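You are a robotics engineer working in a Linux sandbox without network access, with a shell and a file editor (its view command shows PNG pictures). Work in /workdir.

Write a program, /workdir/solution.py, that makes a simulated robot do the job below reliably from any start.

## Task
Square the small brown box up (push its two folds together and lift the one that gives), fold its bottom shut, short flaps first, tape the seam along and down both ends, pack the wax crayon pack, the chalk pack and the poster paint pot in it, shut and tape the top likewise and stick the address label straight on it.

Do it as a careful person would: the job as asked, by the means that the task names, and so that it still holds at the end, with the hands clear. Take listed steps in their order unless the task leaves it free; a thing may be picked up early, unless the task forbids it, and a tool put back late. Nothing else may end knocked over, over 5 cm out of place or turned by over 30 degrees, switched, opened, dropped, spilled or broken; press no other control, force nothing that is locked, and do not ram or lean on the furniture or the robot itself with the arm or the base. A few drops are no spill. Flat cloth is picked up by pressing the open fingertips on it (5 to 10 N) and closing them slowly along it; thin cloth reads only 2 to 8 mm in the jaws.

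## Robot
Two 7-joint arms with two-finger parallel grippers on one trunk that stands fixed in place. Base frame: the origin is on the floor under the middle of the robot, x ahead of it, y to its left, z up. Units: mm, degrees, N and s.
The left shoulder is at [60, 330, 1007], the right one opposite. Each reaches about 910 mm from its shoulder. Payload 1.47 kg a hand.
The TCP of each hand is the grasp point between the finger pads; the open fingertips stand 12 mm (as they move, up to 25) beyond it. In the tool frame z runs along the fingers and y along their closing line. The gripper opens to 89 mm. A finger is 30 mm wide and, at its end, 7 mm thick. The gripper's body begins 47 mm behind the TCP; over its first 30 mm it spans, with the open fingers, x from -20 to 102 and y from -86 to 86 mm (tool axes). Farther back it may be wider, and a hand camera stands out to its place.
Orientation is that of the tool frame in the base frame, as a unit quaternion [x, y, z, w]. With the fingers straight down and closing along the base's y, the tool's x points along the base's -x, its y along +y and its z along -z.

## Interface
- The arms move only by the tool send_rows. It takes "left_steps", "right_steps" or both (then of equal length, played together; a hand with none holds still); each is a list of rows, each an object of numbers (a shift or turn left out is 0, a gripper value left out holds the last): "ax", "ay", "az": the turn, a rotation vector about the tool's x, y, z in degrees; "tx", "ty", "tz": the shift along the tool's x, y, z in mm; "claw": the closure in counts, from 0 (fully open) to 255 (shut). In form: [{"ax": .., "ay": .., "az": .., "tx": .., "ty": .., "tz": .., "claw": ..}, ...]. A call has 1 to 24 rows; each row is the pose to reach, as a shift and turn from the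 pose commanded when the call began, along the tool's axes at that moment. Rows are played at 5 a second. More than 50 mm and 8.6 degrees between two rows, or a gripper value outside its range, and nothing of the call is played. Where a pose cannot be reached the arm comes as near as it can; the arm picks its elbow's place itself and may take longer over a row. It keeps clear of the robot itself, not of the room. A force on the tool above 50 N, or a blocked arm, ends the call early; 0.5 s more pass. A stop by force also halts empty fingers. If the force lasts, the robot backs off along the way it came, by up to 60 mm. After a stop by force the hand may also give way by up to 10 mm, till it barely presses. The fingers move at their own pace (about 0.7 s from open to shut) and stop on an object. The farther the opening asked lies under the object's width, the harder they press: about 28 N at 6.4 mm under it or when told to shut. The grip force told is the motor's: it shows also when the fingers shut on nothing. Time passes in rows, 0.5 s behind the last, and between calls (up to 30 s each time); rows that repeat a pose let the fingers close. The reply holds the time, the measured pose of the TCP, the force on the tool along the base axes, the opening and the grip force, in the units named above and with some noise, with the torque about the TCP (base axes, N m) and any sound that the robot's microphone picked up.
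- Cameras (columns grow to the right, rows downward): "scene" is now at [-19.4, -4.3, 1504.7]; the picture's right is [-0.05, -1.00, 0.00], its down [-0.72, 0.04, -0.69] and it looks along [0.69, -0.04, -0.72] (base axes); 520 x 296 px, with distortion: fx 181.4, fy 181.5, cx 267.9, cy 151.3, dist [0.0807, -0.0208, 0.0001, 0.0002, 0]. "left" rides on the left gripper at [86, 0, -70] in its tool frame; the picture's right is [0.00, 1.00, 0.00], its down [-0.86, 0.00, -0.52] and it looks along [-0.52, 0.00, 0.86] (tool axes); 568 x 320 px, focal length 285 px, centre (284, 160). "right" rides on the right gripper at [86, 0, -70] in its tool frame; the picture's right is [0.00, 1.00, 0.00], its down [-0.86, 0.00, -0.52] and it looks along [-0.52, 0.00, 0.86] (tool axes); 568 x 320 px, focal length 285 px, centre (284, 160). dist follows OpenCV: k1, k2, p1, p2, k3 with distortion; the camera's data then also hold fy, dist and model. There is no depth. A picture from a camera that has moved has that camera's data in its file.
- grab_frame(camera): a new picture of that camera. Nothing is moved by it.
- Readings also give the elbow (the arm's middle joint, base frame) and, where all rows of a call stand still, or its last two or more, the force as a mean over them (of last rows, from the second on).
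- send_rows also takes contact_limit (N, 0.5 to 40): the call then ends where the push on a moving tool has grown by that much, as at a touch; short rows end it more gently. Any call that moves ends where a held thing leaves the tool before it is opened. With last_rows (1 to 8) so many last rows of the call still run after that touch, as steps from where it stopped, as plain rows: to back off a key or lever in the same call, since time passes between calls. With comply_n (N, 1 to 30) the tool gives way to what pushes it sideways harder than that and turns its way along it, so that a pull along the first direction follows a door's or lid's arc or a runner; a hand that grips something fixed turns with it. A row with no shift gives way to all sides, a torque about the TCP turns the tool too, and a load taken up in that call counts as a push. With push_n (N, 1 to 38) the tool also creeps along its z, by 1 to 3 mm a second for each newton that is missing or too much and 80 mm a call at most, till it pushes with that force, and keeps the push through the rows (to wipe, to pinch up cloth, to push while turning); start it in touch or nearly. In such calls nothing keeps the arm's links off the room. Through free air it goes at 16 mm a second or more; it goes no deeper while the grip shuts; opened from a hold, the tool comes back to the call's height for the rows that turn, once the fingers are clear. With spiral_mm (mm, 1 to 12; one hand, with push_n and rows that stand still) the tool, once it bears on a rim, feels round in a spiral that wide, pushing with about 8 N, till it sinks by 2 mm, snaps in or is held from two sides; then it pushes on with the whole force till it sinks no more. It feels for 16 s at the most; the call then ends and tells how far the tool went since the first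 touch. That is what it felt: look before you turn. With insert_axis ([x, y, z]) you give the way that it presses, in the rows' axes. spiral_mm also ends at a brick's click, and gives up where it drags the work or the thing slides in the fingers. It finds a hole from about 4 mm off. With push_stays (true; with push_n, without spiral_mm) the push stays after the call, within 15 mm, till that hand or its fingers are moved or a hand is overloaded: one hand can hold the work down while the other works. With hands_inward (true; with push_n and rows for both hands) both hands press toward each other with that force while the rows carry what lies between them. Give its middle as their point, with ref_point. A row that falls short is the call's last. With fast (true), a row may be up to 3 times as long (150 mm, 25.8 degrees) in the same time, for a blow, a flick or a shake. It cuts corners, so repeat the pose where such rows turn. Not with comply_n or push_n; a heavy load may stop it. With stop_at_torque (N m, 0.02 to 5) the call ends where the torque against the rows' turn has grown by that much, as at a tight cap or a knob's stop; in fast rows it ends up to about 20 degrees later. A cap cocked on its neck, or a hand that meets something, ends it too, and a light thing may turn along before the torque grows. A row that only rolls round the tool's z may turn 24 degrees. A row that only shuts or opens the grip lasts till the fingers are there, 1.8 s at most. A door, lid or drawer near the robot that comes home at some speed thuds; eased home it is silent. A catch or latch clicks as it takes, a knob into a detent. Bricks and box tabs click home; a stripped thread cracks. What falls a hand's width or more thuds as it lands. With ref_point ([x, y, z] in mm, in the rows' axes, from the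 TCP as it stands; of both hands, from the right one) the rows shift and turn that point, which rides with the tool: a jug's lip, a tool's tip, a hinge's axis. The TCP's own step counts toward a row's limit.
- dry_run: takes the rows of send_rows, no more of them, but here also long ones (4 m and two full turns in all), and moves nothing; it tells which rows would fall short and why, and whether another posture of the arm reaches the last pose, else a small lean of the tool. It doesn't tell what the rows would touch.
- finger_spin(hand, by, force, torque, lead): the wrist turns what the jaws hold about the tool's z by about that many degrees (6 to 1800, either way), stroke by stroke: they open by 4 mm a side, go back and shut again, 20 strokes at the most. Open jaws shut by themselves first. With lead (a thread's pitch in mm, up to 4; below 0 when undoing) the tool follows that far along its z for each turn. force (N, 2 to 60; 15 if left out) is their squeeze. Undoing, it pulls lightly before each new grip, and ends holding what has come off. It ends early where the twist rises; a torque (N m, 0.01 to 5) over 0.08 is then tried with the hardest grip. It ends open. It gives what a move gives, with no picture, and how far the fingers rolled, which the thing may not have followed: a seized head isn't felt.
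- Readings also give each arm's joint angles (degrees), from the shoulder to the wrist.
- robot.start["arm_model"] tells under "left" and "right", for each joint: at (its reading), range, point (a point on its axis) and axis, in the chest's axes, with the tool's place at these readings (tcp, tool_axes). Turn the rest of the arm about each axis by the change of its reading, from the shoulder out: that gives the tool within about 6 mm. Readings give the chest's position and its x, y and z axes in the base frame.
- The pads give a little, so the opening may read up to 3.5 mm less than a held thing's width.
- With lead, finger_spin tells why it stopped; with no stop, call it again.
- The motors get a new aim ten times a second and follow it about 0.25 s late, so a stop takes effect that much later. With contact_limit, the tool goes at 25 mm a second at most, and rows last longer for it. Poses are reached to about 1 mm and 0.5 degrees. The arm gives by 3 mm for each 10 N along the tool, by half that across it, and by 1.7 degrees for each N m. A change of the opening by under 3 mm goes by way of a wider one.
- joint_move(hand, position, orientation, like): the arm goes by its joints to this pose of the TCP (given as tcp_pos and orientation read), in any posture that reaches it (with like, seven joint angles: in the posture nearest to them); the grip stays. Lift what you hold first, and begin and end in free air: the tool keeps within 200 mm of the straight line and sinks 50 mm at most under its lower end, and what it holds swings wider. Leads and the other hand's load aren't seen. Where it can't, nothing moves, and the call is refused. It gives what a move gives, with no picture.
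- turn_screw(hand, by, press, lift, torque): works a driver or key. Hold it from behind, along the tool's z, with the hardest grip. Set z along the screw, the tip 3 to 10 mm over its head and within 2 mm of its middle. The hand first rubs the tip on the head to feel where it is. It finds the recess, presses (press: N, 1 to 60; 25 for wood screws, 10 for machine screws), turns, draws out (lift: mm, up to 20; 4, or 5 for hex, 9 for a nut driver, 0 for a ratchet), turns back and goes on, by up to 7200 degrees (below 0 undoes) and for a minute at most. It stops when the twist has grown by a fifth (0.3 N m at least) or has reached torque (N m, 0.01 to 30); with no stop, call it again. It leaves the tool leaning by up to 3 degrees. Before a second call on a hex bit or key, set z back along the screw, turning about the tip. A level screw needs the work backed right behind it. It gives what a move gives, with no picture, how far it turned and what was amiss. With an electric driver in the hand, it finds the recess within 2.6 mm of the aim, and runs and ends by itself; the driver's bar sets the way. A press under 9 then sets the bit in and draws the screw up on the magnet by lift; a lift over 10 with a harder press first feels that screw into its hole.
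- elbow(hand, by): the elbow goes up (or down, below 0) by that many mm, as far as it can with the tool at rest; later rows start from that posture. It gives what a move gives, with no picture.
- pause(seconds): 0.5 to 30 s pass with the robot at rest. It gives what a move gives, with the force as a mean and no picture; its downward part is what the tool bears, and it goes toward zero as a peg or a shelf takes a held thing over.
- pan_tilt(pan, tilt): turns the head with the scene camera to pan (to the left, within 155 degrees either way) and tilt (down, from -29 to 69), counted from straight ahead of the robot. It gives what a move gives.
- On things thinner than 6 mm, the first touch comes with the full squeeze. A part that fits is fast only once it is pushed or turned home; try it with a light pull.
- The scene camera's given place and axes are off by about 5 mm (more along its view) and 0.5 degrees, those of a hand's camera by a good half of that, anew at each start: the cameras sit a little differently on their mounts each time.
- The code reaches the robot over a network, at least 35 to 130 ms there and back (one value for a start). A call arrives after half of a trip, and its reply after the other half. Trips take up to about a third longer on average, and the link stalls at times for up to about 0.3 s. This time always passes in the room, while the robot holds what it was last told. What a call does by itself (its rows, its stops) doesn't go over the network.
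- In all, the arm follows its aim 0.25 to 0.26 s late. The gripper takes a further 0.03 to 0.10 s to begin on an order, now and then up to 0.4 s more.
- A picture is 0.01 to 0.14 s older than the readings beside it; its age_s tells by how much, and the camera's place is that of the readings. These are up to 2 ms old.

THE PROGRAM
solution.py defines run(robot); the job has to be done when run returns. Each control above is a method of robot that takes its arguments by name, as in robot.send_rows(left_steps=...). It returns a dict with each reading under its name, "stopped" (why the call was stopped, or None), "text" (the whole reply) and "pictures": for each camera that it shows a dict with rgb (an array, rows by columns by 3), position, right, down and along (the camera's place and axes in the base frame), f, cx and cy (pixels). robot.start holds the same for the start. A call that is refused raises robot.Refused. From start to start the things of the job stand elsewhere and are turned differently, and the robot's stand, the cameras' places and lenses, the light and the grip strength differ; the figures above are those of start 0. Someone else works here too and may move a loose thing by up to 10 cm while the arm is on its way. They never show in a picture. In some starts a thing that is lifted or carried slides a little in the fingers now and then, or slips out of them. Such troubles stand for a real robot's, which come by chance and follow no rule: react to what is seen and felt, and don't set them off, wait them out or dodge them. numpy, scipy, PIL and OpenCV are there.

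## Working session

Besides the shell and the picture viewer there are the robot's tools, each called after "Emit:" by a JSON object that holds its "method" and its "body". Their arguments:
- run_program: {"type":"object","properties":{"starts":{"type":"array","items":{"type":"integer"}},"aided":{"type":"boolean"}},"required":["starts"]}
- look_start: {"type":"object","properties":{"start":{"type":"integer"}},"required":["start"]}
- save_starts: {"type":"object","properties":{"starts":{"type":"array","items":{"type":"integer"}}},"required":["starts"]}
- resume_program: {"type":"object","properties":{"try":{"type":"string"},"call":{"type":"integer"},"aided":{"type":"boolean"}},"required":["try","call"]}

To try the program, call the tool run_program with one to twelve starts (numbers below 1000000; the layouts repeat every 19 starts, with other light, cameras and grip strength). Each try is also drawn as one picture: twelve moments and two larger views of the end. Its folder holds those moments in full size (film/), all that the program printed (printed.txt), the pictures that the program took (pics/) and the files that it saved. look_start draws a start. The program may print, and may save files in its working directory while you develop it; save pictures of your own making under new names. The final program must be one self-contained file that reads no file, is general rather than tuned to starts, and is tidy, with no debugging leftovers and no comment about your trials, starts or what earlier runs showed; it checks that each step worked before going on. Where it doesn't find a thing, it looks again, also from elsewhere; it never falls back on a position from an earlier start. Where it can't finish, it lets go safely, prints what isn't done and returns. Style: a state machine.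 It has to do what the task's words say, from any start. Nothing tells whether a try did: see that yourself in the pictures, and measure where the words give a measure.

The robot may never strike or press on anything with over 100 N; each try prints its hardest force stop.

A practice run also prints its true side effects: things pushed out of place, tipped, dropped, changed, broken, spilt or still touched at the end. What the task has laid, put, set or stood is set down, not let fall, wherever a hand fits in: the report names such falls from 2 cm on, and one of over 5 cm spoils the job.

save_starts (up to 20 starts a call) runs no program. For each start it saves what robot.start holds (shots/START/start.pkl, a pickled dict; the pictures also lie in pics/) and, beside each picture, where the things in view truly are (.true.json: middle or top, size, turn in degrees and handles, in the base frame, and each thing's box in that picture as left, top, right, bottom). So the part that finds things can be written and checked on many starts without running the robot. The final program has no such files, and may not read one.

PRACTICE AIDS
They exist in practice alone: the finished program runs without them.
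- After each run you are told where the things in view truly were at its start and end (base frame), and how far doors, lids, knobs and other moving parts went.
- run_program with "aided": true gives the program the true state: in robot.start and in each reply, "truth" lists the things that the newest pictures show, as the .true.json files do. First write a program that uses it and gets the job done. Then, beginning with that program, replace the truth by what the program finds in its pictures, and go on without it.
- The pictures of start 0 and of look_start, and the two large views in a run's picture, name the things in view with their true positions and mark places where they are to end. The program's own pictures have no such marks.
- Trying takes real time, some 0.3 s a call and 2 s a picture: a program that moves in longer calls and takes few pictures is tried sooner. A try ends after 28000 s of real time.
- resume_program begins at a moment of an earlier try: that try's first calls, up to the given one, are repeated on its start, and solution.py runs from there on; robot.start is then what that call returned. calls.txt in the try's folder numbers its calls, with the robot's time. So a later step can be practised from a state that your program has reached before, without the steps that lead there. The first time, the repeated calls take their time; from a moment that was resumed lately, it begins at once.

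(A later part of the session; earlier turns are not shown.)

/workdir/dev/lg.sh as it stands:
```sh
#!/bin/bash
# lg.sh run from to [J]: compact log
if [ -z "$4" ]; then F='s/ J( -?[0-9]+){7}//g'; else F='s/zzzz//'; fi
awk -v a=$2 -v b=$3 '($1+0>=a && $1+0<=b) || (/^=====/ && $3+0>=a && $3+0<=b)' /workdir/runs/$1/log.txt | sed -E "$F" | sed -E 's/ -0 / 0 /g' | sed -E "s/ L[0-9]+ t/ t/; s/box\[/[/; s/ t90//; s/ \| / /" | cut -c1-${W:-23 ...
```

View /workdir/m.png

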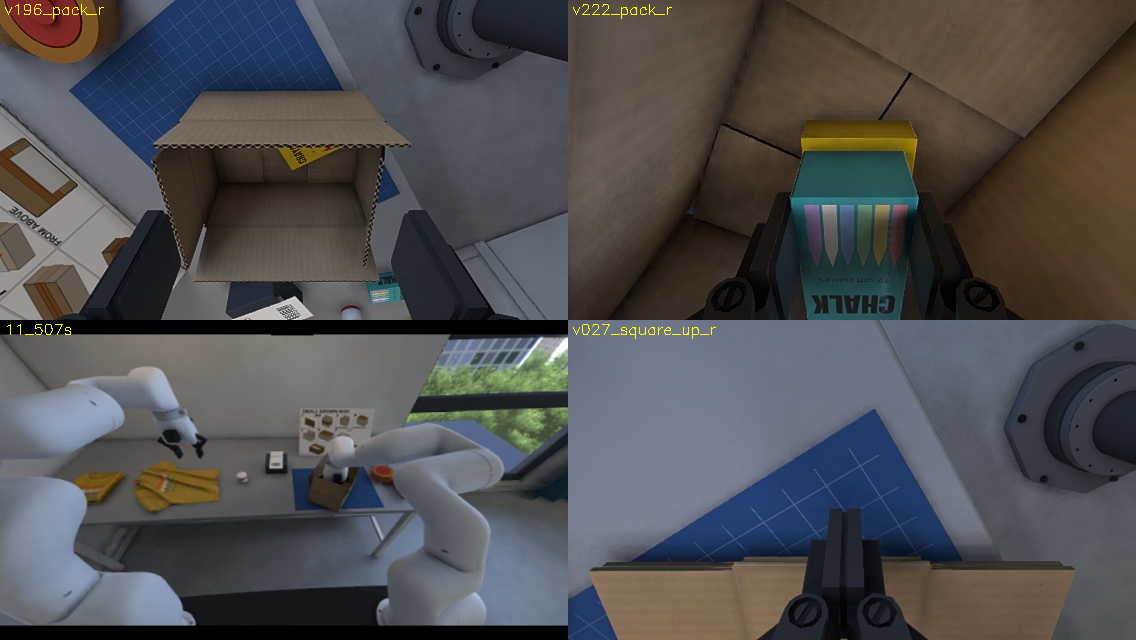

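```bash
cd /workdir; W=190 dev/lg.sh 044_start0 80 88;  awk '$1>=103 && $1<=128 || (p && /roller/) {print; p=($1>=103 && $1<=128)}' runs/044_start0/log.txt | grep -A1 -E "^1(0[4-9]|1[0-9]|2[0-8])" | grep roller | tr -s ' ' | tr '\n' ';'; cat dev/mont.py; dev/py dev/mont.py m2.png 2 1 runs/044_start5/v026*.png $(ls runs/044_start5/film/*.png | tail -1)
```

```text
80 t196 |l 550 -159 929 F 0 1 2 w10 |(r F 0 -2 6) [574 -292 858] y-35 bb=71 fb=66 lb=89 rb=88 rw=90
81 t198 |l 493 -141 933 F -1 0 0 w10 |(r F 1 -1 6) [575 -292 858] y-35 bb=71 fb=66 lb=89 rb=88 rw=90
82 t199 |r 618 -232 943 F 0 -0 10 w45 [575 -291 858] y-35 bb=80 bt=3 fb=80 lb=89 rb=89 rw=90
83 t201 |r 619 -232 942 F 0 0 9 w45 [575 -291 858] y-35 bb=81 bt=3 fb=81 lb=89 rb=89 rw=90
84 t205 |l 535 -174 960 F -1 -1 1 w50 |(r F -1 0 9) [575 -292 858] y-35 bb=82 fb=84 lb=89 rb=89 rw=90
85 t206 |l 535 -172 941 F 1 -1 2 w50 |(r F 0 -2 8) [575 -292 858] y-35 bb=85 fb=86 lb=89 rb=90 rw=90
86 t207 |l 533 -173 936 F 0 0 3 w50 |(r F 0 -1 7) [574 -292 858] y-35 bb=90 fb=90 lb=90 rb=90 rw=90 STOP stopped in row 3 (right hand): the held thing left the tool; the commanded pose is no
87 t208 |r 616 -233 988 F -1 1 0 w44 |(l F 0 1 7) [574 -293 858] y-35 bb=85 fb=84 lb=89 rb=89 rw=90
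88 t213 |r 550 -325 1121 F 0 0 -0 w89 |(l F 0 2 6) [574 -293 858] y-35 bb=85 fb=84 lb=89 rb=89 rw=90
 roller s-125.5 h-57.7 F -0.9 -4.8; roller s-112.6 h18.1 F -6.0 -1.4; roller s-95.4 h18.3 F -0.9 -0.3; roller s-95.3 h16.3 F -0.3 -2.3; roller s-2.1 h11.6 F -0.7 4.3; roller s-1.8 h11.6 F -1.3 5.7; roller s-1.2 h11.6 F 0.2 4.7; roller s-1.3 h11.6 F -0.7 4.0; roller s-0.9 h11.3 F -1.0 5.3; roller s56.4 h9.9 F -0.2 6.6; roller s101.2 h10.6 F -1.4 2.5; roller s115.2 h5.5 F 1.0 5.7; roller s117.9 h-0.1 F -0.4 5.4; roller s115.6 h-12.5 F 0.8 6.7; roller s112.3 h-26.9 F 1.4 9.4; roller s107.8 h-40.4 F 1.4 12.6; roller s103.2 h-41.1 F 1.4 14.8; roller s100.2 h-39.6 F 2.9 16.8; roller s98.4 h-38.0 F 2.5 19.3; roller s96.7 h-36.6 F 2.0 21.5; roller s96.1 h-34.5 F 5.1 25.8; roller s94.7 h-33.0 F 1.3 28.1; roller s93.7 h-31.0 F 4.1 30.9; roller s116.8 h-33.4 F -4.0 24.8; roller s13.9 h26.0 F 0.4 -3.7;import sys,cv2,numpy as np
# usage: mont.py out cols scale files... (suffix :r rotates by 180)
out,cols,sc=sys.argv[1],int(sys.argv[2]),float(sys.argv[3]); ims=[]
for f in sys.argv[4:]:
    r=f.endswith(':r'); f=f[:-2] if r else f
    im=cv2.imread(f)
    if im is None: print('missing',f); continue
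    if r: im=im[::-1,::-1].copy()
    im=cv2.resize(im,(int(568*sc),int(320*sc)),interpolation=cv2.INTER_CUBIC if sc>1 else cv2.INTER_AREA)
    cv2.putText(im,f.split('/')[-1][:-4],(4,14),0,.5,(0,255,255),1); ims.append(im)
while len(ims)%cols: ims.append(ims[0]*0)
cv2.imwrite(out,np.vstack([np.hstack(ims[i:i+cols]) for i in range(0,len(ims),cols)]))
```

View /workdir/m2.png

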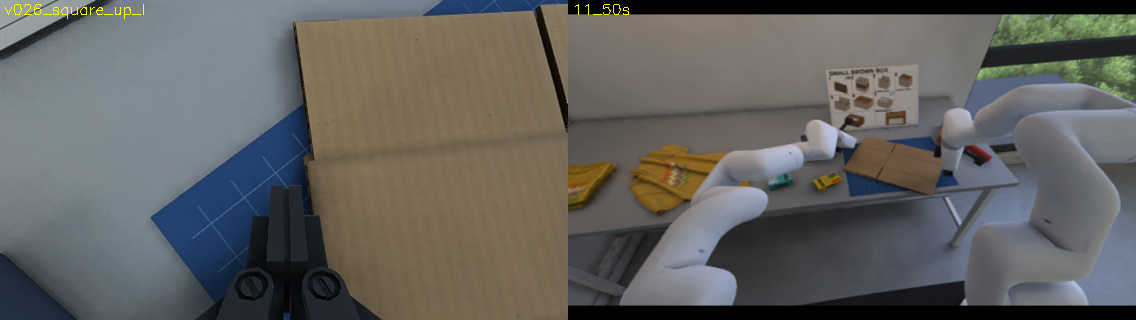

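```bash
cd /workdir; for r in 043_start0 043_start9 043_start1 042_start9 041_start0; do echo $r; awk '/===== tape/{c++} c==1' runs/$r/log.txt | awk '/===== lay/{exit} /^[0-9]/{match($0,/w[0-9]+/); w=substr($0,RSTART,RLENGTH); sn=($0~/snap/)?"SNAP":""; r=($0~/^[0-9]+ L[0-9]+ t[0-9]+ \|r/)} /roller/&&r{printf "%s %s %s %s %s %s; ", $2,$3,$5,$6,w,sn}'; echo; done
```

```text
043_start0
s-152.6 h30.1 1.1 -4.0 w22 ; s-143.7 h-58.3 0.7 -3.8 w22 ; s-125.8 h-57.6 -0.1 -4.4 w22 ; s-105.0 h17.8 0.1 -3.8 w22 ; s-97.0 h18.2 0.0 -3.7 w22 ; s-96.3 h8.9 -0.1 -2.1 w22 ; s0.1 h12.2 -0.5 5.0 w22 ; s59.2 h11.9 -1.5 3.6 w22 ; s106.9 h11.4 -0.2 -0.7 w22 ; s125.1 h-6.5 3.0 -4.5 w22 ; s124.8 h-7.3 1.6 -4.3 w22 ; s124.8 h-22.8 3.9 -3.8 w22 ; s124.5 h-42.1 2.4 -3.2 w22 ; s124.4 h-64.3 5.3 -4.3 w22 ; s123.7 h-64.1 3.5 -4.5 w22 ; s123.4 h-62.7 2.1 -4.9 w22 ; s123.9 h-61.8 1.6 -4.3 w22 ; s125.8 h-61.6 3.1 -3.4 w22 SNAP; s152.7 h-59.8 -1.1 -3.4 w22 ; s-1.9 h81.5 0.3 -3.3 w22 ; 
043_start9
s-151.3 h29.0 -0.1 -4.0 w22 ; s-142.1 h-57.8 -0.4 -3.9 w22 ; s-126.9 h-58.9 -1.5 -4.8 w22 ; s-105.2 h17.6 -0.0 -4.1 w22 ; s-97.2 h17.6 0.1 -4.2 w22 ; s-95.8 h9.7 -0.3 -1.8 w22 ; s-0.7 h12.3 -1.1 5.5 w22 ; s60.9 h12.4 -0.7 3.4 w22 ; s106.8 h11.4 -0.9 0.5 w22 ; s125.0 h-5.5 2.1 -5.0 w22 ; s124.9 h-6.9 -0.1 -3.8 w22 ; s124.7 h-22.2 1.9 -4.6 w22 ; s124.1 h-41.8 4.0 -3.7 w22 ; s124.2 h-63.0 4.4 -3.5 w22 ; s123.6 h-62.3 2.6 -5.0 w22 ; s123.4 h-60.6 2.6 -4.8 w22 ; s123.8 h-61.3 2.8 -3.1 w22 SNAP; s152.8 h-58.8 0.7 -3.6 w22 ; s-1.7 h81.0 -0.6 -4.3 w22 ; 
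043_start1
s-149.7 h28.6 0.8 -4.2 w22 ; s-141.0 h-58.8 -0.1 -3.9 w22 ; s-126.7 h-58.4 -0.7 -4.0 w22 ; s-107.3 h16.5 0.1 -4.0 w22 ; s-97.0 h17.6 0.7 -3.8 w22 ; s-95.7 h11.4 0.2 -1.8 w22 ; s-1.5 h11.9 -1.2 6.7 w22 ; s60.3 h11.8 -1.0 4.0 w22 ; s104.6 h11.4 -0.8 1.2 w22 ; s122.1 h2.8 6.8 4.3 w22 ; s124.5 h-10.9 3.8 -4.3 w22 ; s124.6 h-24.0 3.9 -3.6 w22 ; s124.3 h-43.9 5.4 -3.4 w22 ; s124.2 h-64.6 3.3 -3.9 w22 ; s124.0 h-64.0 3.3 -2.8 w22 ; s123.7 h-62.5 2.9 -4.4 w22 ; s123.8 h-62.3 2.3 -4.6 w22 ; s125.4 h-62.0 4.7 -3.5 w22 SNAP; s151.0 h-60.3 0.5 -4.5 w22 ; s-1.0 h80.3 -0.8 -4.7 w22 ; 
042_start9
s-152.2 h28.9 -0.7 -4.5 w22 ; s-144.1 h-58.6 0.4 -4.6 w22 ; s-127.5 h-57.6 -1.2 -4.3 w22 ; s-97.8 h20.4 -1.9 3.4 w22 ; s-93.6 h20.3 -0.7 4.1 w22 ; s-92.9 h19.8 0.3 -2.3 w22 ; s-3.9 h12.3 -0.7 7.0 w22 ; s57.9 h12.5 -0.9 2.8 w22 ; s102.3 h11.7 0.5 1.2 w22 ; s114.2 h8.9 1.3 5.0 w22 ; s115.5 h5.3 0.5 5.0 w24 ; s115.4 h5.3 1.1 5.7 w24 ; s112.3 h3.4 0.5 3.2 w24 ; 
041_start0
s-150.7 h30.2 -0.5 -3.5 w22 ; s-143.1 h-53.8 0.4 -4.0 w22 ; s-125.3 h-55.3 -0.5 -3.4 w22 ; s-101.9 h18.2 -0.2 -3.1 w22 ; s-96.3 h18.8 -0.1 -4.7 w22 ; s-94.7 h9.6 0.1 -2.1 w22 SNAP; s-2.3 h12.1 -0.6 6.6 w22 ; s39.7 h12.3 -0.0 -2.6 w22 ; s67.8 h12.1 -0.1 -1.0 w22 ; s87.3 h12.2 -0.9 -0.5 w22 ; s105.7 h12.0 -0.1 -0.3 w22 ; s119.7 h4.8 4.2 -2.1 w22 ; s122.3 h2.6 3.5 0.8 w22 ; s124.5 h-8.7 2.4 -3.8 w22 ; s124.0 h-21.0 4.8 -3.9 w22 ; s123.9 h-38.4 4.8 -3.0 w22 ; s123.9 h-55.6 3.9 -3.7 w22 ; s123.4 h-55.3 1.2 -3.5 w22 ; s123.5 h-55.5 2.3 -4.0 w22 ; s123.0 h-54.8 3.5 -5.3 w22 SNAP; s151.1 h-53.4 0.0 -3.7 w22 ; s-1.1 h81.5 -0.5 -4.4 w22 ; 
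```

```bash
cd /workdir && ls && wc -l src/*.py dev/*.py && cat src/a_geometry.py
```

```text
all_scene.png
dev
m.png
m2.png
pics
runs
shots
solution.py
src
start0
   312 src/a_geometry.py
   144 src/b_arms.py
     4 src/c_vision.py
   646 src/d_job.py
    10 dev/build.py
     7 dev/cache.py
    20 dev/e1.py
    18 dev/e10.py
    19 dev/e11.py
    15 dev/e12.py
    23 dev/e13.py
    25 dev/e14.py
    23 dev/e15.py
    20 dev/e16.py
    22 dev/e17.py
    25 dev/e18.py
    25 dev/e19.py
    17 dev/e2.py
    25 dev/e20.py
    22 dev/e21.py
    26 dev/e22.py
    27 dev/e23.py
    25 dev/e24.py
    18 dev/e25.py
    27 dev/e3.py
    16 dev/e4.py
    15 dev/e5.py
    10 dev/e6.py
    15 dev/e7.py
    33 dev/e8.py
    29 dev/e9.py
   183 dev/explore_lib.py
    34 dev/fitctl.py
    24 dev/g.py
    27 dev/hand.py
   111 dev/harness.py
    21 dev/ikscan.py
    38 dev/kin.py
     6 dev/load.py
   137 dev/mock.py
    12 dev/mont.py
    47 dev/scan.py
     6 dev/sub.py
    30 dev/tab.py
    25 dev/vis.py
  2364 total
"""Square up, tape, fill, shut and label a small cardboard box with two arms.

The job is a state machine (class Job). Arms moves the hands, Eyes finds the things in the
pictures of the two hand cameras. Units: mm, degrees and N, in the robot's base frame.
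"""
import functools
import itertools
import re
from dataclasses import dataclass, field, replace
from typing import NamedTuple

import cv2
import numpy as np
from scipy.optimize import least_squares
from scipy.spatial.transform import Rotation

HANDS = ("left", "right")
X, Y, Z = np.eye(3)


class Trouble(Exception):
    """A step did not work out."""


def need(condition, complaint):
    if not condition:
        raise Trouble(complaint)


# ---------------------------------------------------------------- geometry

def sin(angle):
    return np.sin(np.radians(angle))


def cos(angle):
    return np.cos(np.radians(angle))


def wrap(angle, period=360.0):
    return (angle + period / 2) % period - period / 2


def norm(vector):
    return float(np.linalg.norm(vector))


def unit(vector):
    return np.asarray(vector, float) / norm(vector)


def heading(angle):
    return np.array([cos(angle), sin(angle), 0.0])


def bearing(vector):
    return float(np.degrees(np.arctan2(vector[1], vector[0])))


def at_height(point, z):
    return np.array([point[0], point[1], z], float)


def turn(axis, angle):
    return Rotation.from_rotvec(unit(axis) * np.radians(angle)).as_matrix()


def frame(z, x):
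    """Tool axes: fingers along z, the camera's side as near to x as can be."""
    z = unit(z)
    x = unit(x - z * (x @ z))
    return np.column_stack([x, np.cross(z, x), z])


def upright(angle, tilt=0.0):
    """Fingers down, the camera toward the heading, the fingers tilted that way too."""
    return frame(-Z, heading(angle)) @ turn(Y, tilt)


class Pose(NamedTuple):
    p: np.ndarray
    R: np.ndarray

    def shifted(self, shift):
        return Pose(self.p + shift, self.R)

    def backed(self, distance):
        return self.shifted(-distance * self.R[:, 2])

    def at_height(self, z):
        return Pose(at_height(self.p, z), self.R)

    def turn_to(self, other):
        return Rotation.from_matrix(self.R.T @ other.R).as_rotvec(degrees=True)

    def toward(self, other, share):
        part = Rotation.from_rotvec(share * self.turn_to(other), degrees=True).as_matrix()
        return Pose(self.p + share * (other.p - self.p), self.R @ part)


# ---------------------------------------------------------------- the robot's shape

FULL_OPENING = 89.0
SHOULDERS = {"left": np.array([60.0, 330.0, 1007.0]), "right": np.array([60.0, -330.0, 1007.0])}
EASY_SPAN = 622.0
CAMERA_PLACE = np.array([86.0, 0.0, -70.0])
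CAMERA_AXES = np.column_stack([Y, unit([-0.856, 0, -0.517]), unit([-0.517, 0, 0.856])])


def span(hand, pose):
    """The shortest distance from shoulder to wrist centre with which the arm gets to the pose."""
    offset = pose.backed(247).p - SHOULDERS[hand]
    along = offset @ pose.R[:, 2]
    return float(np.hypot(np.sqrt(offset @ offset - along ** 2) - 76, along))


def finger_length(opening):
    """How far the fingertips stand beyond the TCP."""
    return float(np.sqrt(57 ** 2 - (opening / 2 - 7) ** 2) - 30.6)


def hand_blocks(opening):
    """The hand as blocks in its tool frame, each given by two opposite corners."""
    tip, half = finger_length(opening), opening / 2
    knuckle = np.interp(opening, [0, 53, FULL_OPENING], [52, 75, 88])
    finger = np.array([[(-15, half, tip - 44), (15, half + 6.5, tip)],
                       [(-10, half + 6.5, tip - 46), (10, half + 13, tip - 10)],
                       [(-14, half + 8, tip - 62), (14, (half + 18 + knuckle) / 2, tip - 46)],
                       [(-14, 10, tip - 88), (14, knuckle, tip - 62)]])
    rest = np.array([[(-22, -52, -100), (32, 52, -47)], [(-55, -20, -120), (-22, 20, -82)],
                     [(75, -22, -98), (112, 22, -66)], [(-44, -48, -300), (44, 48, -100)]])
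    return np.concatenate([finger, finger * [1, -1, 1], rest])


@functools.cache
def hand_points(opening):
    """Points all over the hand, in its tool frame."""
    points = []
    for low, high in hand_blocks(opening):
        counts = np.minimum(np.abs(high - low) // 14 + 2, 7).astype(int)
        points += itertools.product(*map(np.linspace, low, high, counts))
    return np.array(points)


def fingertips_at(point, R, opening=0.0):
    """The pose with the middle between the fingertips at the point."""
    return Pose(np.asarray(point, float), R).backed(finger_length(opening))


def touching(point, R, direction):
    """The pose in which the shut fingertips, pushing along the direction, meet a face at the point."""
    x, y, z = np.abs(R.T @ direction)
    lead = max(15 * x + 6.5 * y, 10 * x + 13 * y - 10 * z)
    return fingertips_at(point - lead * direction, R)


def looking(eye, target, angle):
    """The pose in which the hand's camera, on the hand's side toward the heading, faces a target."""
    along = unit(np.subtract(target, eye))
    right = heading(angle - 90)
    right = unit(right - along * (right @ along))
    R = np.column_stack([right, np.cross(along, right), along]) @ CAMERA_AXES.T
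    return Pose(eye - R @ CAMERA_PLACE, R)


def within_reach(hand, pose, spare=0.0):
    """The pose, drawn toward the shoulder as far as the arm needs."""
    inward = unit(at_height(SHOULDERS[hand] - pose.p, 0))
    return next(nearer for nearer in (pose.shifted(step * inward) for step in range(0, 900, 5))
                if span(hand, nearer) < EASY_SPAN - spare)


def view_from_above(hand, target, height, angle):
    """A view of the target from that far above it, as nearly straight down as the arm can."""
    inward = unit(at_height(SHOULDERS[hand] - target, 0))
    views = (looking(target + height * Z + step * inward, target, angle) for step in range(0, 900, 15))
    return next(view for view in views if span(hand, view) < EASY_SPAN)


# ---------------------------------------------------------------- the things

CARD = 3.5                              # thickness of the cardboard
FLAP = 76.0                             # from a flap's crease to its edge
HALF_LENGTH, HALF_WIDTH = 111.75, 76.75  # from the box's middle to the middles of its walls
TUBE = 253.0                            # from flap edge to flap edge
SHUT_HEIGHT = 105.0                     # of the box with both sides shut
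FLOOR = 8.0                             # thickness of the shut bottom
MAT = 2.0                               # thickness of the mat
CRAYONS, CHALK, POT = "wax crayon pack", "chalk pack", "poster paint pot"
LABEL, FEEDER = "address label", "label feeder"
SIZES = {CRAYONS: (95, 55, 22), CHALK: (86, 48, 36), POT: (48, 48, 56),
         LABEL: (164, 70, 0), FEEDER: (118, 120, 75)}


@dataclass
class Thing:
    """A block on the table: the middle of its foot, the heading of its length, its size."""
    name: str
    foot: np.ndarray
    angle: float
    size: tuple

    @property
    def round(self):
        return self.name in (POT, "tape roll")

    @property
    def top(self):
        return self.foot + self.size[2] * Z

    def distance(self, points):
        half = np.array(self.size) / 2
        outside = np.abs((points - self.foot - half[2] * Z) @ turn(Z, self.angle)) - half
        if self.round:
            outside[:, :2] = [[0, -np.inf]] + (np.hypot(*(outside + half)[:, :2].T) - half[0])[:, None]
        gaps = np.linalg.norm(np.maximum(outside, 0), axis=1) + np.minimum(outside.max(axis=1), 0)
        return float(gaps.min())


@dataclass
class Tube:
    """The box on its side: its left fold, the heading of its folds, and how far it is opened."""
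    fold: np.ndarray
    angle: float
    opened: float = 2.0

    @property
    def right(self):
        return heading(self.angle - 90)

    @property
    def middle(self):
        return self.fold + 187 * self.right


@dataclass
class Box:
    """The standing box. Its seam runs along `along`, from the far end to the near end.

    The upper flaps are "far" and "near" (short), "left" and "right" (long); 90 degrees is shut.
    """
    foot: np.ndarray
    angle: float
    bottom_up: bool
    shear: float = 0.0
    flaps: dict = field(default_factory=lambda: dict.fromkeys(("far", "near", "left", "right"), 0.0))

    @property
    def along(self):
        return heading(self.angle + 90)

    @property
    def across(self):
        return heading(self.angle)

    @property
    def height(self):
        return SHUT_HEIGHT + (74 if self.bottom_up else 0)

    def point(self, along=0.0, across=0.0, up=0.0):
        """A point given from the middle of the shut upper face."""
        return self.foot + along * self.along + across * self.across + (self.height + up) * Z

    def crease(self, flap, offset=0.0):
        """A point on the flap's crease, and the level direction in which the flap shuts."""
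        if flap in ("far", "near"):
            side = 1 if flap == "near" else -1
            shift = offset * heading(self.angle + self.shear)
            return self.point(side * HALF_LENGTH, 0, -6) + shift, -side * self.along
        side = 1 if flap == "left" else -1
        return self.point(offset, side * HALF_WIDTH * cos(self.shear), -2), -side * self.across

    def on_flap(self, flap, folded, radius, offset=0.0):
        """A point on the flap's outer face, and the directions out along the flap and into it."""
        crease, inward = self.crease(flap, offset)
        out = inward * sin(folded) + Z * cos(folded)
        into = inward * cos(folded) - Z * sin(folded)
        return crease + radius * out - CARD / 2 * into, out, into

    def leaning(self, along, across, camera):
        """Fingers down, the wrist leaning by these angles, the camera toward a direction."""
        lean = np.tan(np.radians([along, across]))
        return frame(-Z - lean[0] * self.along - lean[1] * self.across, camera)

    def block(self):
        return Thing("box", self.foot, self.angle + 90, (245, 185, self.height + FLAP))


@dataclass
class Gun:
    """The tape gun on its side: its roller's middle and the heading from handle to roller."""
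    roller: np.ndarray
    angle: float

    def point(self, ahead, aside, up=0.0):
        return self.roller + turn(Z, self.angle) @ [ahead, aside, up]

    @staticmethod
    def grasp(tilt):
        """The hand's pose on the handle, in the gun's own frame."""
        return Pose(np.array([-178, 33, 1 + min(tilt, 20) / 6]), upright(0, tilt))

    def hand(self, grasp, up=0.0, roll=0.0):
        """The pose of the hand that holds the gun lifted from here and rolled about its length."""
        return Pose(self.point(*grasp.p) + up * Z, turn(Z, self.angle) @ turn(X, roll) @ grasp.R)

    def tilt_needed(self):
        return next((tilt for tilt in (0, 10, 20, 30) if span("right", self.hand(self.grasp(tilt), 25)) < EASY_SPAN), 40)

    def blocks(self):
        return [Thing("tape roll", self.point(-104, 59, -29), self.angle, (108, 108, 60)),
                Thing("gun", self.point(-135, 20, -29), self.angle, (310, 70, 50))]
```

```bash
cd /workdir && cat src/b_arms.py src/c_vision.py dev/harness.py dev/build.py
```

```text
# ---------------------------------------------------------------- moving

class Arms:
    """Moves the hands through poses of the base frame and keeps the newest readings."""

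    ROWS = 24

    def __init__(self, robot):
        self.robot = robot
        self.readings = dict(robot.start)
        self.aim = {hand: self.pose(hand) for hand in HANDS}
        self.carrying = set()
        self.heard = []

    def call(self, control, **arguments):
        try:
            reply = getattr(self.robot, control)(**arguments)
        except self.robot.Refused as refusal:
            raise Trouble(f"{control} was refused: {refusal}") from refusal
        self.readings.update(reply)
        for sounds in re.findall(r"heard: (.*)", reply.get("text", "")):
            self.heard += re.findall(r"\w+", sounds)
        return reply

    def pose(self, hand):
        R = Rotation.from_quat(self.readings[hand + "_orientation"]).as_matrix()
        return Pose(np.array(self.readings[hand + "_tcp_pos"], float), R)

    def force(self, hand):
        return np.array(self.readings[hand + "_contact_force"], float)

    def opening(self, hand):
        return float(self.readings[hand + "_gripper_width"])

    def picture(self, hand):
        return self.call("grab_frame", camera=hand)["pictures"][hand]

    def rest(self, seconds=0.5):
        self.call("pause", seconds=seconds)

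    def move(self, left=None, right=None, openings=None, step=40.0, swing=7.5, gently=False,
             touch=None, loaded=False):
        """Go straight through the poses (one or a list for each hand); True if a touch ended it.

        openings gives a hand one opening, or one for each of its poses. A loaded move goes on
        from the pose last aimed at, and so keeps the push that the hand has.
        """
        goals = {hand: [poses] if isinstance(poses, Pose) else list(poses)
                 for hand, poses in zip(HANDS, (left, right)) if poses is not None}
        if not loaded:
            self.aim.update({hand: self.pose(hand) for hand in goals})
        stages = []
        for i in range(max(map(len, goals.values()))):
            stage = {}
            for hand, poses in goals.items():
                wanted = np.atleast_1d((openings or {}).get(hand, np.nan))
                stage[hand] = poses[min(i, len(poses) - 1)], wanted[min(i, len(wanted) - 1)]
            stages.append(stage)
        options = {"contact_limit": touch} if touch else {}
        rows, hitches = self.rows_through(stages, step, swing, gently), 0
        while rows:
            reply = self.send(rows[:self.ROWS], **options)
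            why = reply["stopped"] or ""
            if not why and "out of reach" not in reply["text"]:
                self.aim.update({hand: pose for hand, (pose, _) in rows[:self.ROWS][-1].items()})
                rows = rows[self.ROWS:]
                continue
            self.aim.update({hand: self.pose(hand) for hand in goals})
            if "as much as" in why:
                return True
            self.excuse(why, reply["text"], hitches)
            hitches += 1
            done = int(re.search(r"row (\d+)", why or reply["text"]).group(1))
            rows = self.rows_through(rows[min(done, len(rows) - 1):], step, swing, False)
        return False

    def excuse(self, why, text, hitches):
        """Let a move go on after a stop that did no harm."""
        if not why:
            short = re.search(r"short by ([\d.]+) mm and ([\d.]+) degrees", text)
            need(short and float(short.group(1)) < 12 and float(short.group(2)) < 5 and hitches < 3,
                 "a pose was out of reach")
            return
        need("left the tool" in why and hitches < 3, why.split(";")[0])
        for hand in self.carrying:
            need(f"{hand} hand" not in why or self.opening(hand) > 2, f"the {hand} hand lost its load")

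    def rows_through(self, stages, step, swing, gently):
        """Cut the way through the stages into rows."""
        rows, start = [], dict(self.aim)
        for stage in stages:
            length = max(max(norm(pose.p - start[hand].p) / step, norm(start[hand].turn_to(pose)) / swing)
                         for hand, (pose, _) in stage.items())
            count = max(1, int(np.ceil(length * (np.pi / 2 if gently else 1))))
            for share in np.arange(1, count + 1) / count:
                share = (1 - cos(180 * share)) / 2 if gently else share
                rows.append({hand: (start[hand].toward(pose, share), opening)
                             for hand, (pose, opening) in stage.items()})
            start = {hand: pose for hand, (pose, _) in stage.items()}
        return rows

    def send(self, rows, **options):
        for hand in rows[0]:
            aim, steps = self.aim[hand], []
            for pose, opening in (row[hand] for row in rows):
                values = [*(aim.R.T @ (pose.p - aim.p)), *aim.turn_to(pose)]
                steps.append(dict(zip(("tx", "ty", "tz", "ax", "ay", "az"), map(float, values))))
                if not np.isnan(opening):
                    steps[-1]["claw"] = float(np.clip(255 * (1 - opening / FULL_OPENING), 0, 255))
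            options[hand + "_steps"] = steps
        return self.call("send_rows", **options)

    def go(self, hand, poses, opening=np.nan, **options):
        """Move one hand."""
        return self.move(**{hand: poses}, openings={hand: opening}, **options)

    def shift(self, hand, shift, **options):
        return self.go(hand, self.pose(hand).shifted(shift), **options)

    def grip(self, hand, opening):
        """Set the fingers (0 squeezes) and tell the opening they came to."""
        self.carrying.discard(hand)
        self.go(hand, self.aim[hand], opening, loaded=True)
        return self.opening(hand)

    def press(self, hand, force, rows=8):
        """Push down with this force, and go on pushing till the hand is moved."""
        down = [float(value) for value in -self.aim[hand].R[2]]
        self.send([{hand: (self.aim[hand], np.nan)}] * rows, push_n=force, insert_axis=down, push_stays=True)
        self.aim[hand] = self.pose(hand)

    def lower_elbow(self, hand, height):
        self.call("elbow", hand=hand, by=float(height - self.readings[hand + "_elbow"][2]))
        need(self.readings[hand + "_elbow"][2] < height + 25, f"the {hand} elbow did not come down")

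    def swing(self, hand, pose, joints):
        """Go by the joints to a pose in free air, in the posture nearest to these joint angles."""
        reply = self.call("joint_move", hand=hand, position=[float(value) for value in pose.p],
                          orientation=[float(value) for value in Rotation.from_matrix(pose.R).as_quat()],
                          like=list(joints))
        self.aim[hand] = self.pose(hand)
        need(not reply["stopped"] and norm(self.aim[hand].p - pose.p) < 15, f"the {hand} arm was held up")


class Eyes:
    pass


# ================================================================ DEV HARNESS
import pickle, sys, traceback, time
from numpy import array
np.set_printoptions(precision=1, suppress=True, linewidth=200)
LOG = open("log.txt", "w")
class Dev: calls = CALL0; looks = 0; state = ""; job = None; truth = {}
def log(*a): print(*a, file=LOG, flush=True)
def ints(v): return " ".join("%.0f" % a for a in v)
def where():
    f = sys._getframe()
    while f and not (f.f_code.co_name == Dev.state and "self" in f.f_locals): f = f.f_back
    return f.f_lineno if f else 0
def brief(T):
    o = []
    t = T.get("small brown box")
    if t: o.append(f"box[{ints(t['centre'])}] y{t['yaw']:.0f} t{t['tilt']}")
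    for n, t in sorted(T.items()):
        if "now" in t and ("flap" in n and abs(t["now"]) > (0.5 if Dev.state == "turn_over" else 2.5) and not (Dev.state in ("take_gun", "tape", "lay_gun", "check_tape", "turn_over") and abs(t["now"] - 90) < 1.5) or n.endswith("right wall")): o.append("".join(w[0] for w in n.split()[3:5]) + "=%.0f" % t["now"])
    return " ".join(o)
def things_of(r):
    t = r.get("truth") or []
    if isinstance(t, dict): t = t.get("things", t)
    return {a["name"]: a for a in t}
_call = Arms.call
def call(self, control, **kw):
    try: r = _call(self, control, **kw)
    except Trouble as e: log("REFUSED", e); raise
    Dev.calls += 1
    if control == "grab_frame": return r
    hs = [h for h in HANDS if h + "_steps" in kw or kw.get("hand") == h]
    extra = [l[:200] for l in r["text"].split("\n") if "heard" in l or "out of reach" in l]
    if r["stopped"]: extra.append("TOUCH" if "as much as" in r["stopped"] else "STOP " + r["stopped"][:120])
    log(Dev.calls, "L%d" % where(), "t%.0f" % r["clock"], *[f"|{h[0]} {ints(self.pose(h).p)} F {ints(self.force(h))} w{self.opening(h):.0f} J {ints(r[h + '_joint angles'])}" for h in hs],
        *[f"|({h[0]} F {ints(self.force(h))})" for h in HANDS if h not in hs and norm(self.force(h)) > 2.5], "|", brief(things_of(r)), *extra)
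    if Dev.state == "tape" and Dev.job.gun_grasp: log("      roller s%.1f h%.1f" % Dev.job.roller_place(), "F %.1f %.1f" % (self.force("right") @ Dev.job.box.along, self.force("right")[2]))
    if PEEK[0] == Dev.state and Dev.calls >= int(PEEK[2]):
        for h in PEEK[1].split(","):
            cv2.imwrite("p%03d_%s.png" % (Dev.calls, h), _call(self, "grab_frame", camera=h)["pictures"][h]["rgb"][:, :, ::-1]); Dev.calls += 1
    return r
Arms.call = call
def keep(arms, hand):
    r = arms.call("grab_frame", camera=hand); p = r["pictures"][hand]; T = things_of(r)
    name = "v%03d_%s_%s" % (Dev.calls, Dev.state, hand[0])
    cv2.imwrite(name + ".png", p["rgb"][:, :, ::-1])
    job = Dev.job
    pickle.dump(dict(cam={k: v for k, v in p.items() if k != "rgb"}, hand=hand, truth=T, line=where(), memory=memory(job),
                     readings={k: v for k, v in arms.readings.items() if k.startswith(HANDS)}), open(name + ".pkl", "wb"))
    log(Dev.calls, "LOOK", name, brief(T))
    return p, T
def memory(job):
    with np.printoptions(precision=4, floatmode="maxprec", threshold=10**6):
        return repr(dict(job={k: v for k, v in job.__dict__.items() if k not in ("arms", "eyes")},
                         eyes={k: v for k, v in job.eyes.__dict__.items() if k in getattr(job.eyes, "KEEP", ())}, carrying=job.arms.carrying))
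class TruthEyes:
    KEEP = ("mat_front",)
    mat_front = 510.0
    def picture(self, arms, hand):
        p, T = keep(arms, hand); return T
    def merged(self, pics):
        T = {}
        for p in pics: T.update(p)
        return T
    def mat_middle(self, pics):
        return at_height(self.tube(pics, None).middle, 732)
    def base(self, T):
        return T
    def tube(self, pics, prior):
        T = self.merged(pics); t = T["small brown box"]
        th = [T[n]["now"] for n in ("small brown box right wall", "small brown box left wall") if n in T]
        return Tube(at_height(np.array(t["centre"]) - 112 * heading(t["yaw"]), 732), t["yaw"] + 90, th[0] if th else 180 - T['small brown box back wall']['now'] if 'small brown box back wall' in T else prior.opened if prior else 2.0)
    def gun(self, pics, prior):
        t = self.merged(pics).get("red tape gun")
        if t is None: return prior
        return Gun(at_height(np.array(t["centre"]) + turn(Z, t["yaw"]) @ [143.5, -50, 0], 759), t["yaw"])
    def thing(self, pics, prior):
        t = self.merged(pics).get(prior.name)
        if t is None: return prior
        return Thing(prior.name, at_height(t["centre"], 805 if prior.name == LABEL else 730), wrap(t["yaw"] + 90, 180), SIZES[prior.name])
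    def survey(self, pics):
        return self.tube(pics, None), self.gun(pics, None), {n: self.thing(pics, Thing(n, None, 0, 0)) for n in SIZES}
    def box(self, pics, prior):
        T = self.merged(pics)
        if "small brown box" not in T: log("   NO BOX IN TRUTH"); return prior
        t = T["small brown box"]; a = t["yaw"] + 90; pre = "small brown box "
        th = [T[pre + n]["now"] for n in ("right wall", "left wall") if pre + n in T] + [180 - T[pre + n]["now"] for n in ("back wall",) if pre + n in T]
        s = 1 if prior.bottom_up else -1
        shear = s * (th[0] - 90) if th else prior.shear
        names = dict(near="left", far="right", left="back" if s > 0 else "front", right="front" if s > 0 else "back")
        flaps = {k: T.get(pre + v + (" bottom flap" if s > 0 else " top flap"), {"now": prior.flaps[k]})["now"] for k, v in names.items()}
        box = Box(at_height(np.array(t["centre"]) + s * HALF_WIDTH * heading(a + shear), 732), a, prior.bottom_up, shear, flaps)
        log("   box", ints(box.foot), a, shear, flaps, "tilt", t["tilt"])
        need(abs(t["tilt"] - 90) < 6 and t["centre"][2] > 700, "the box does not stand")
        return box
def run(robot):
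    job = Dev.job = Job(Arms(robot), TruthEyes() if TRUTH else Eyes())
    state = "survey"
    if MEMORY:
        m = eval(MEMORY[1]); job.__dict__.update(m["job"]); job.eyes.__dict__.update(m["eyes"]); job.arms.carrying = m["carrying"]; state = MEMORY[0]
    try:
        while state and not (state == STOP[0] and STOP[1] <= 1):
            if state == STOP[0]: STOP[1] -= 1
            Dev.state = state; log("=====", state, Dev.calls)
            open("mem_%03d_%s.txt" % (Dev.calls, state), "w").write(memory(job))
            state = getattr(job, state)()
        print("END", state, Dev.calls)
    except Exception as e:
        tb = traceback.extract_tb(sys.exc_info()[2]); log(traceback.format_exc())
        print("FAIL", Dev.state, "call", Dev.calls, [f.lineno for f in tb if f.name == Dev.state], repr(e)[:200])
        for h in HANDS: keep(job.arms, h)
"""build.py [--truth] [--stop state[:n]] [--resume mem_file] [--final]"""
import sys,glob,re,os
a=sys.argv[1:]; opt=lambda k,d=None: a[a.index(k)+1] if k in a else d
src=''.join(open(f).read() for f in sorted(glob.glob('/workdir/src/[a-d]_*.py')))
if '--final' not in a:
    st=opt('--stop','none').split(':'); mem=None; call=0
    if opt('--resume'):
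        m=re.match(r'mem_(\d+)_(\w+)\.txt',os.path.basename(opt('--resume'))); call=int(m.group(1)); mem=(opt('--state',m.group(2)),open(opt('--resume')).read())
    src+=f"\nTRUTH={'--truth' in a}; STOP={[st[0],int(st[1]) if len(st)>1 else 1]}; CALL0={call}; PEEK={opt('--peek','').split(':')}; MEMORY={mem!r}\n"+open('/workdir/dev/harness.py').read()+(open(opt('--extra')).read() if opt('--extra') else '')
open('/workdir/solution.py','w').write(src); compile(src,'solution.py','exec'); print('built',src.count('\n'),'lines')
```

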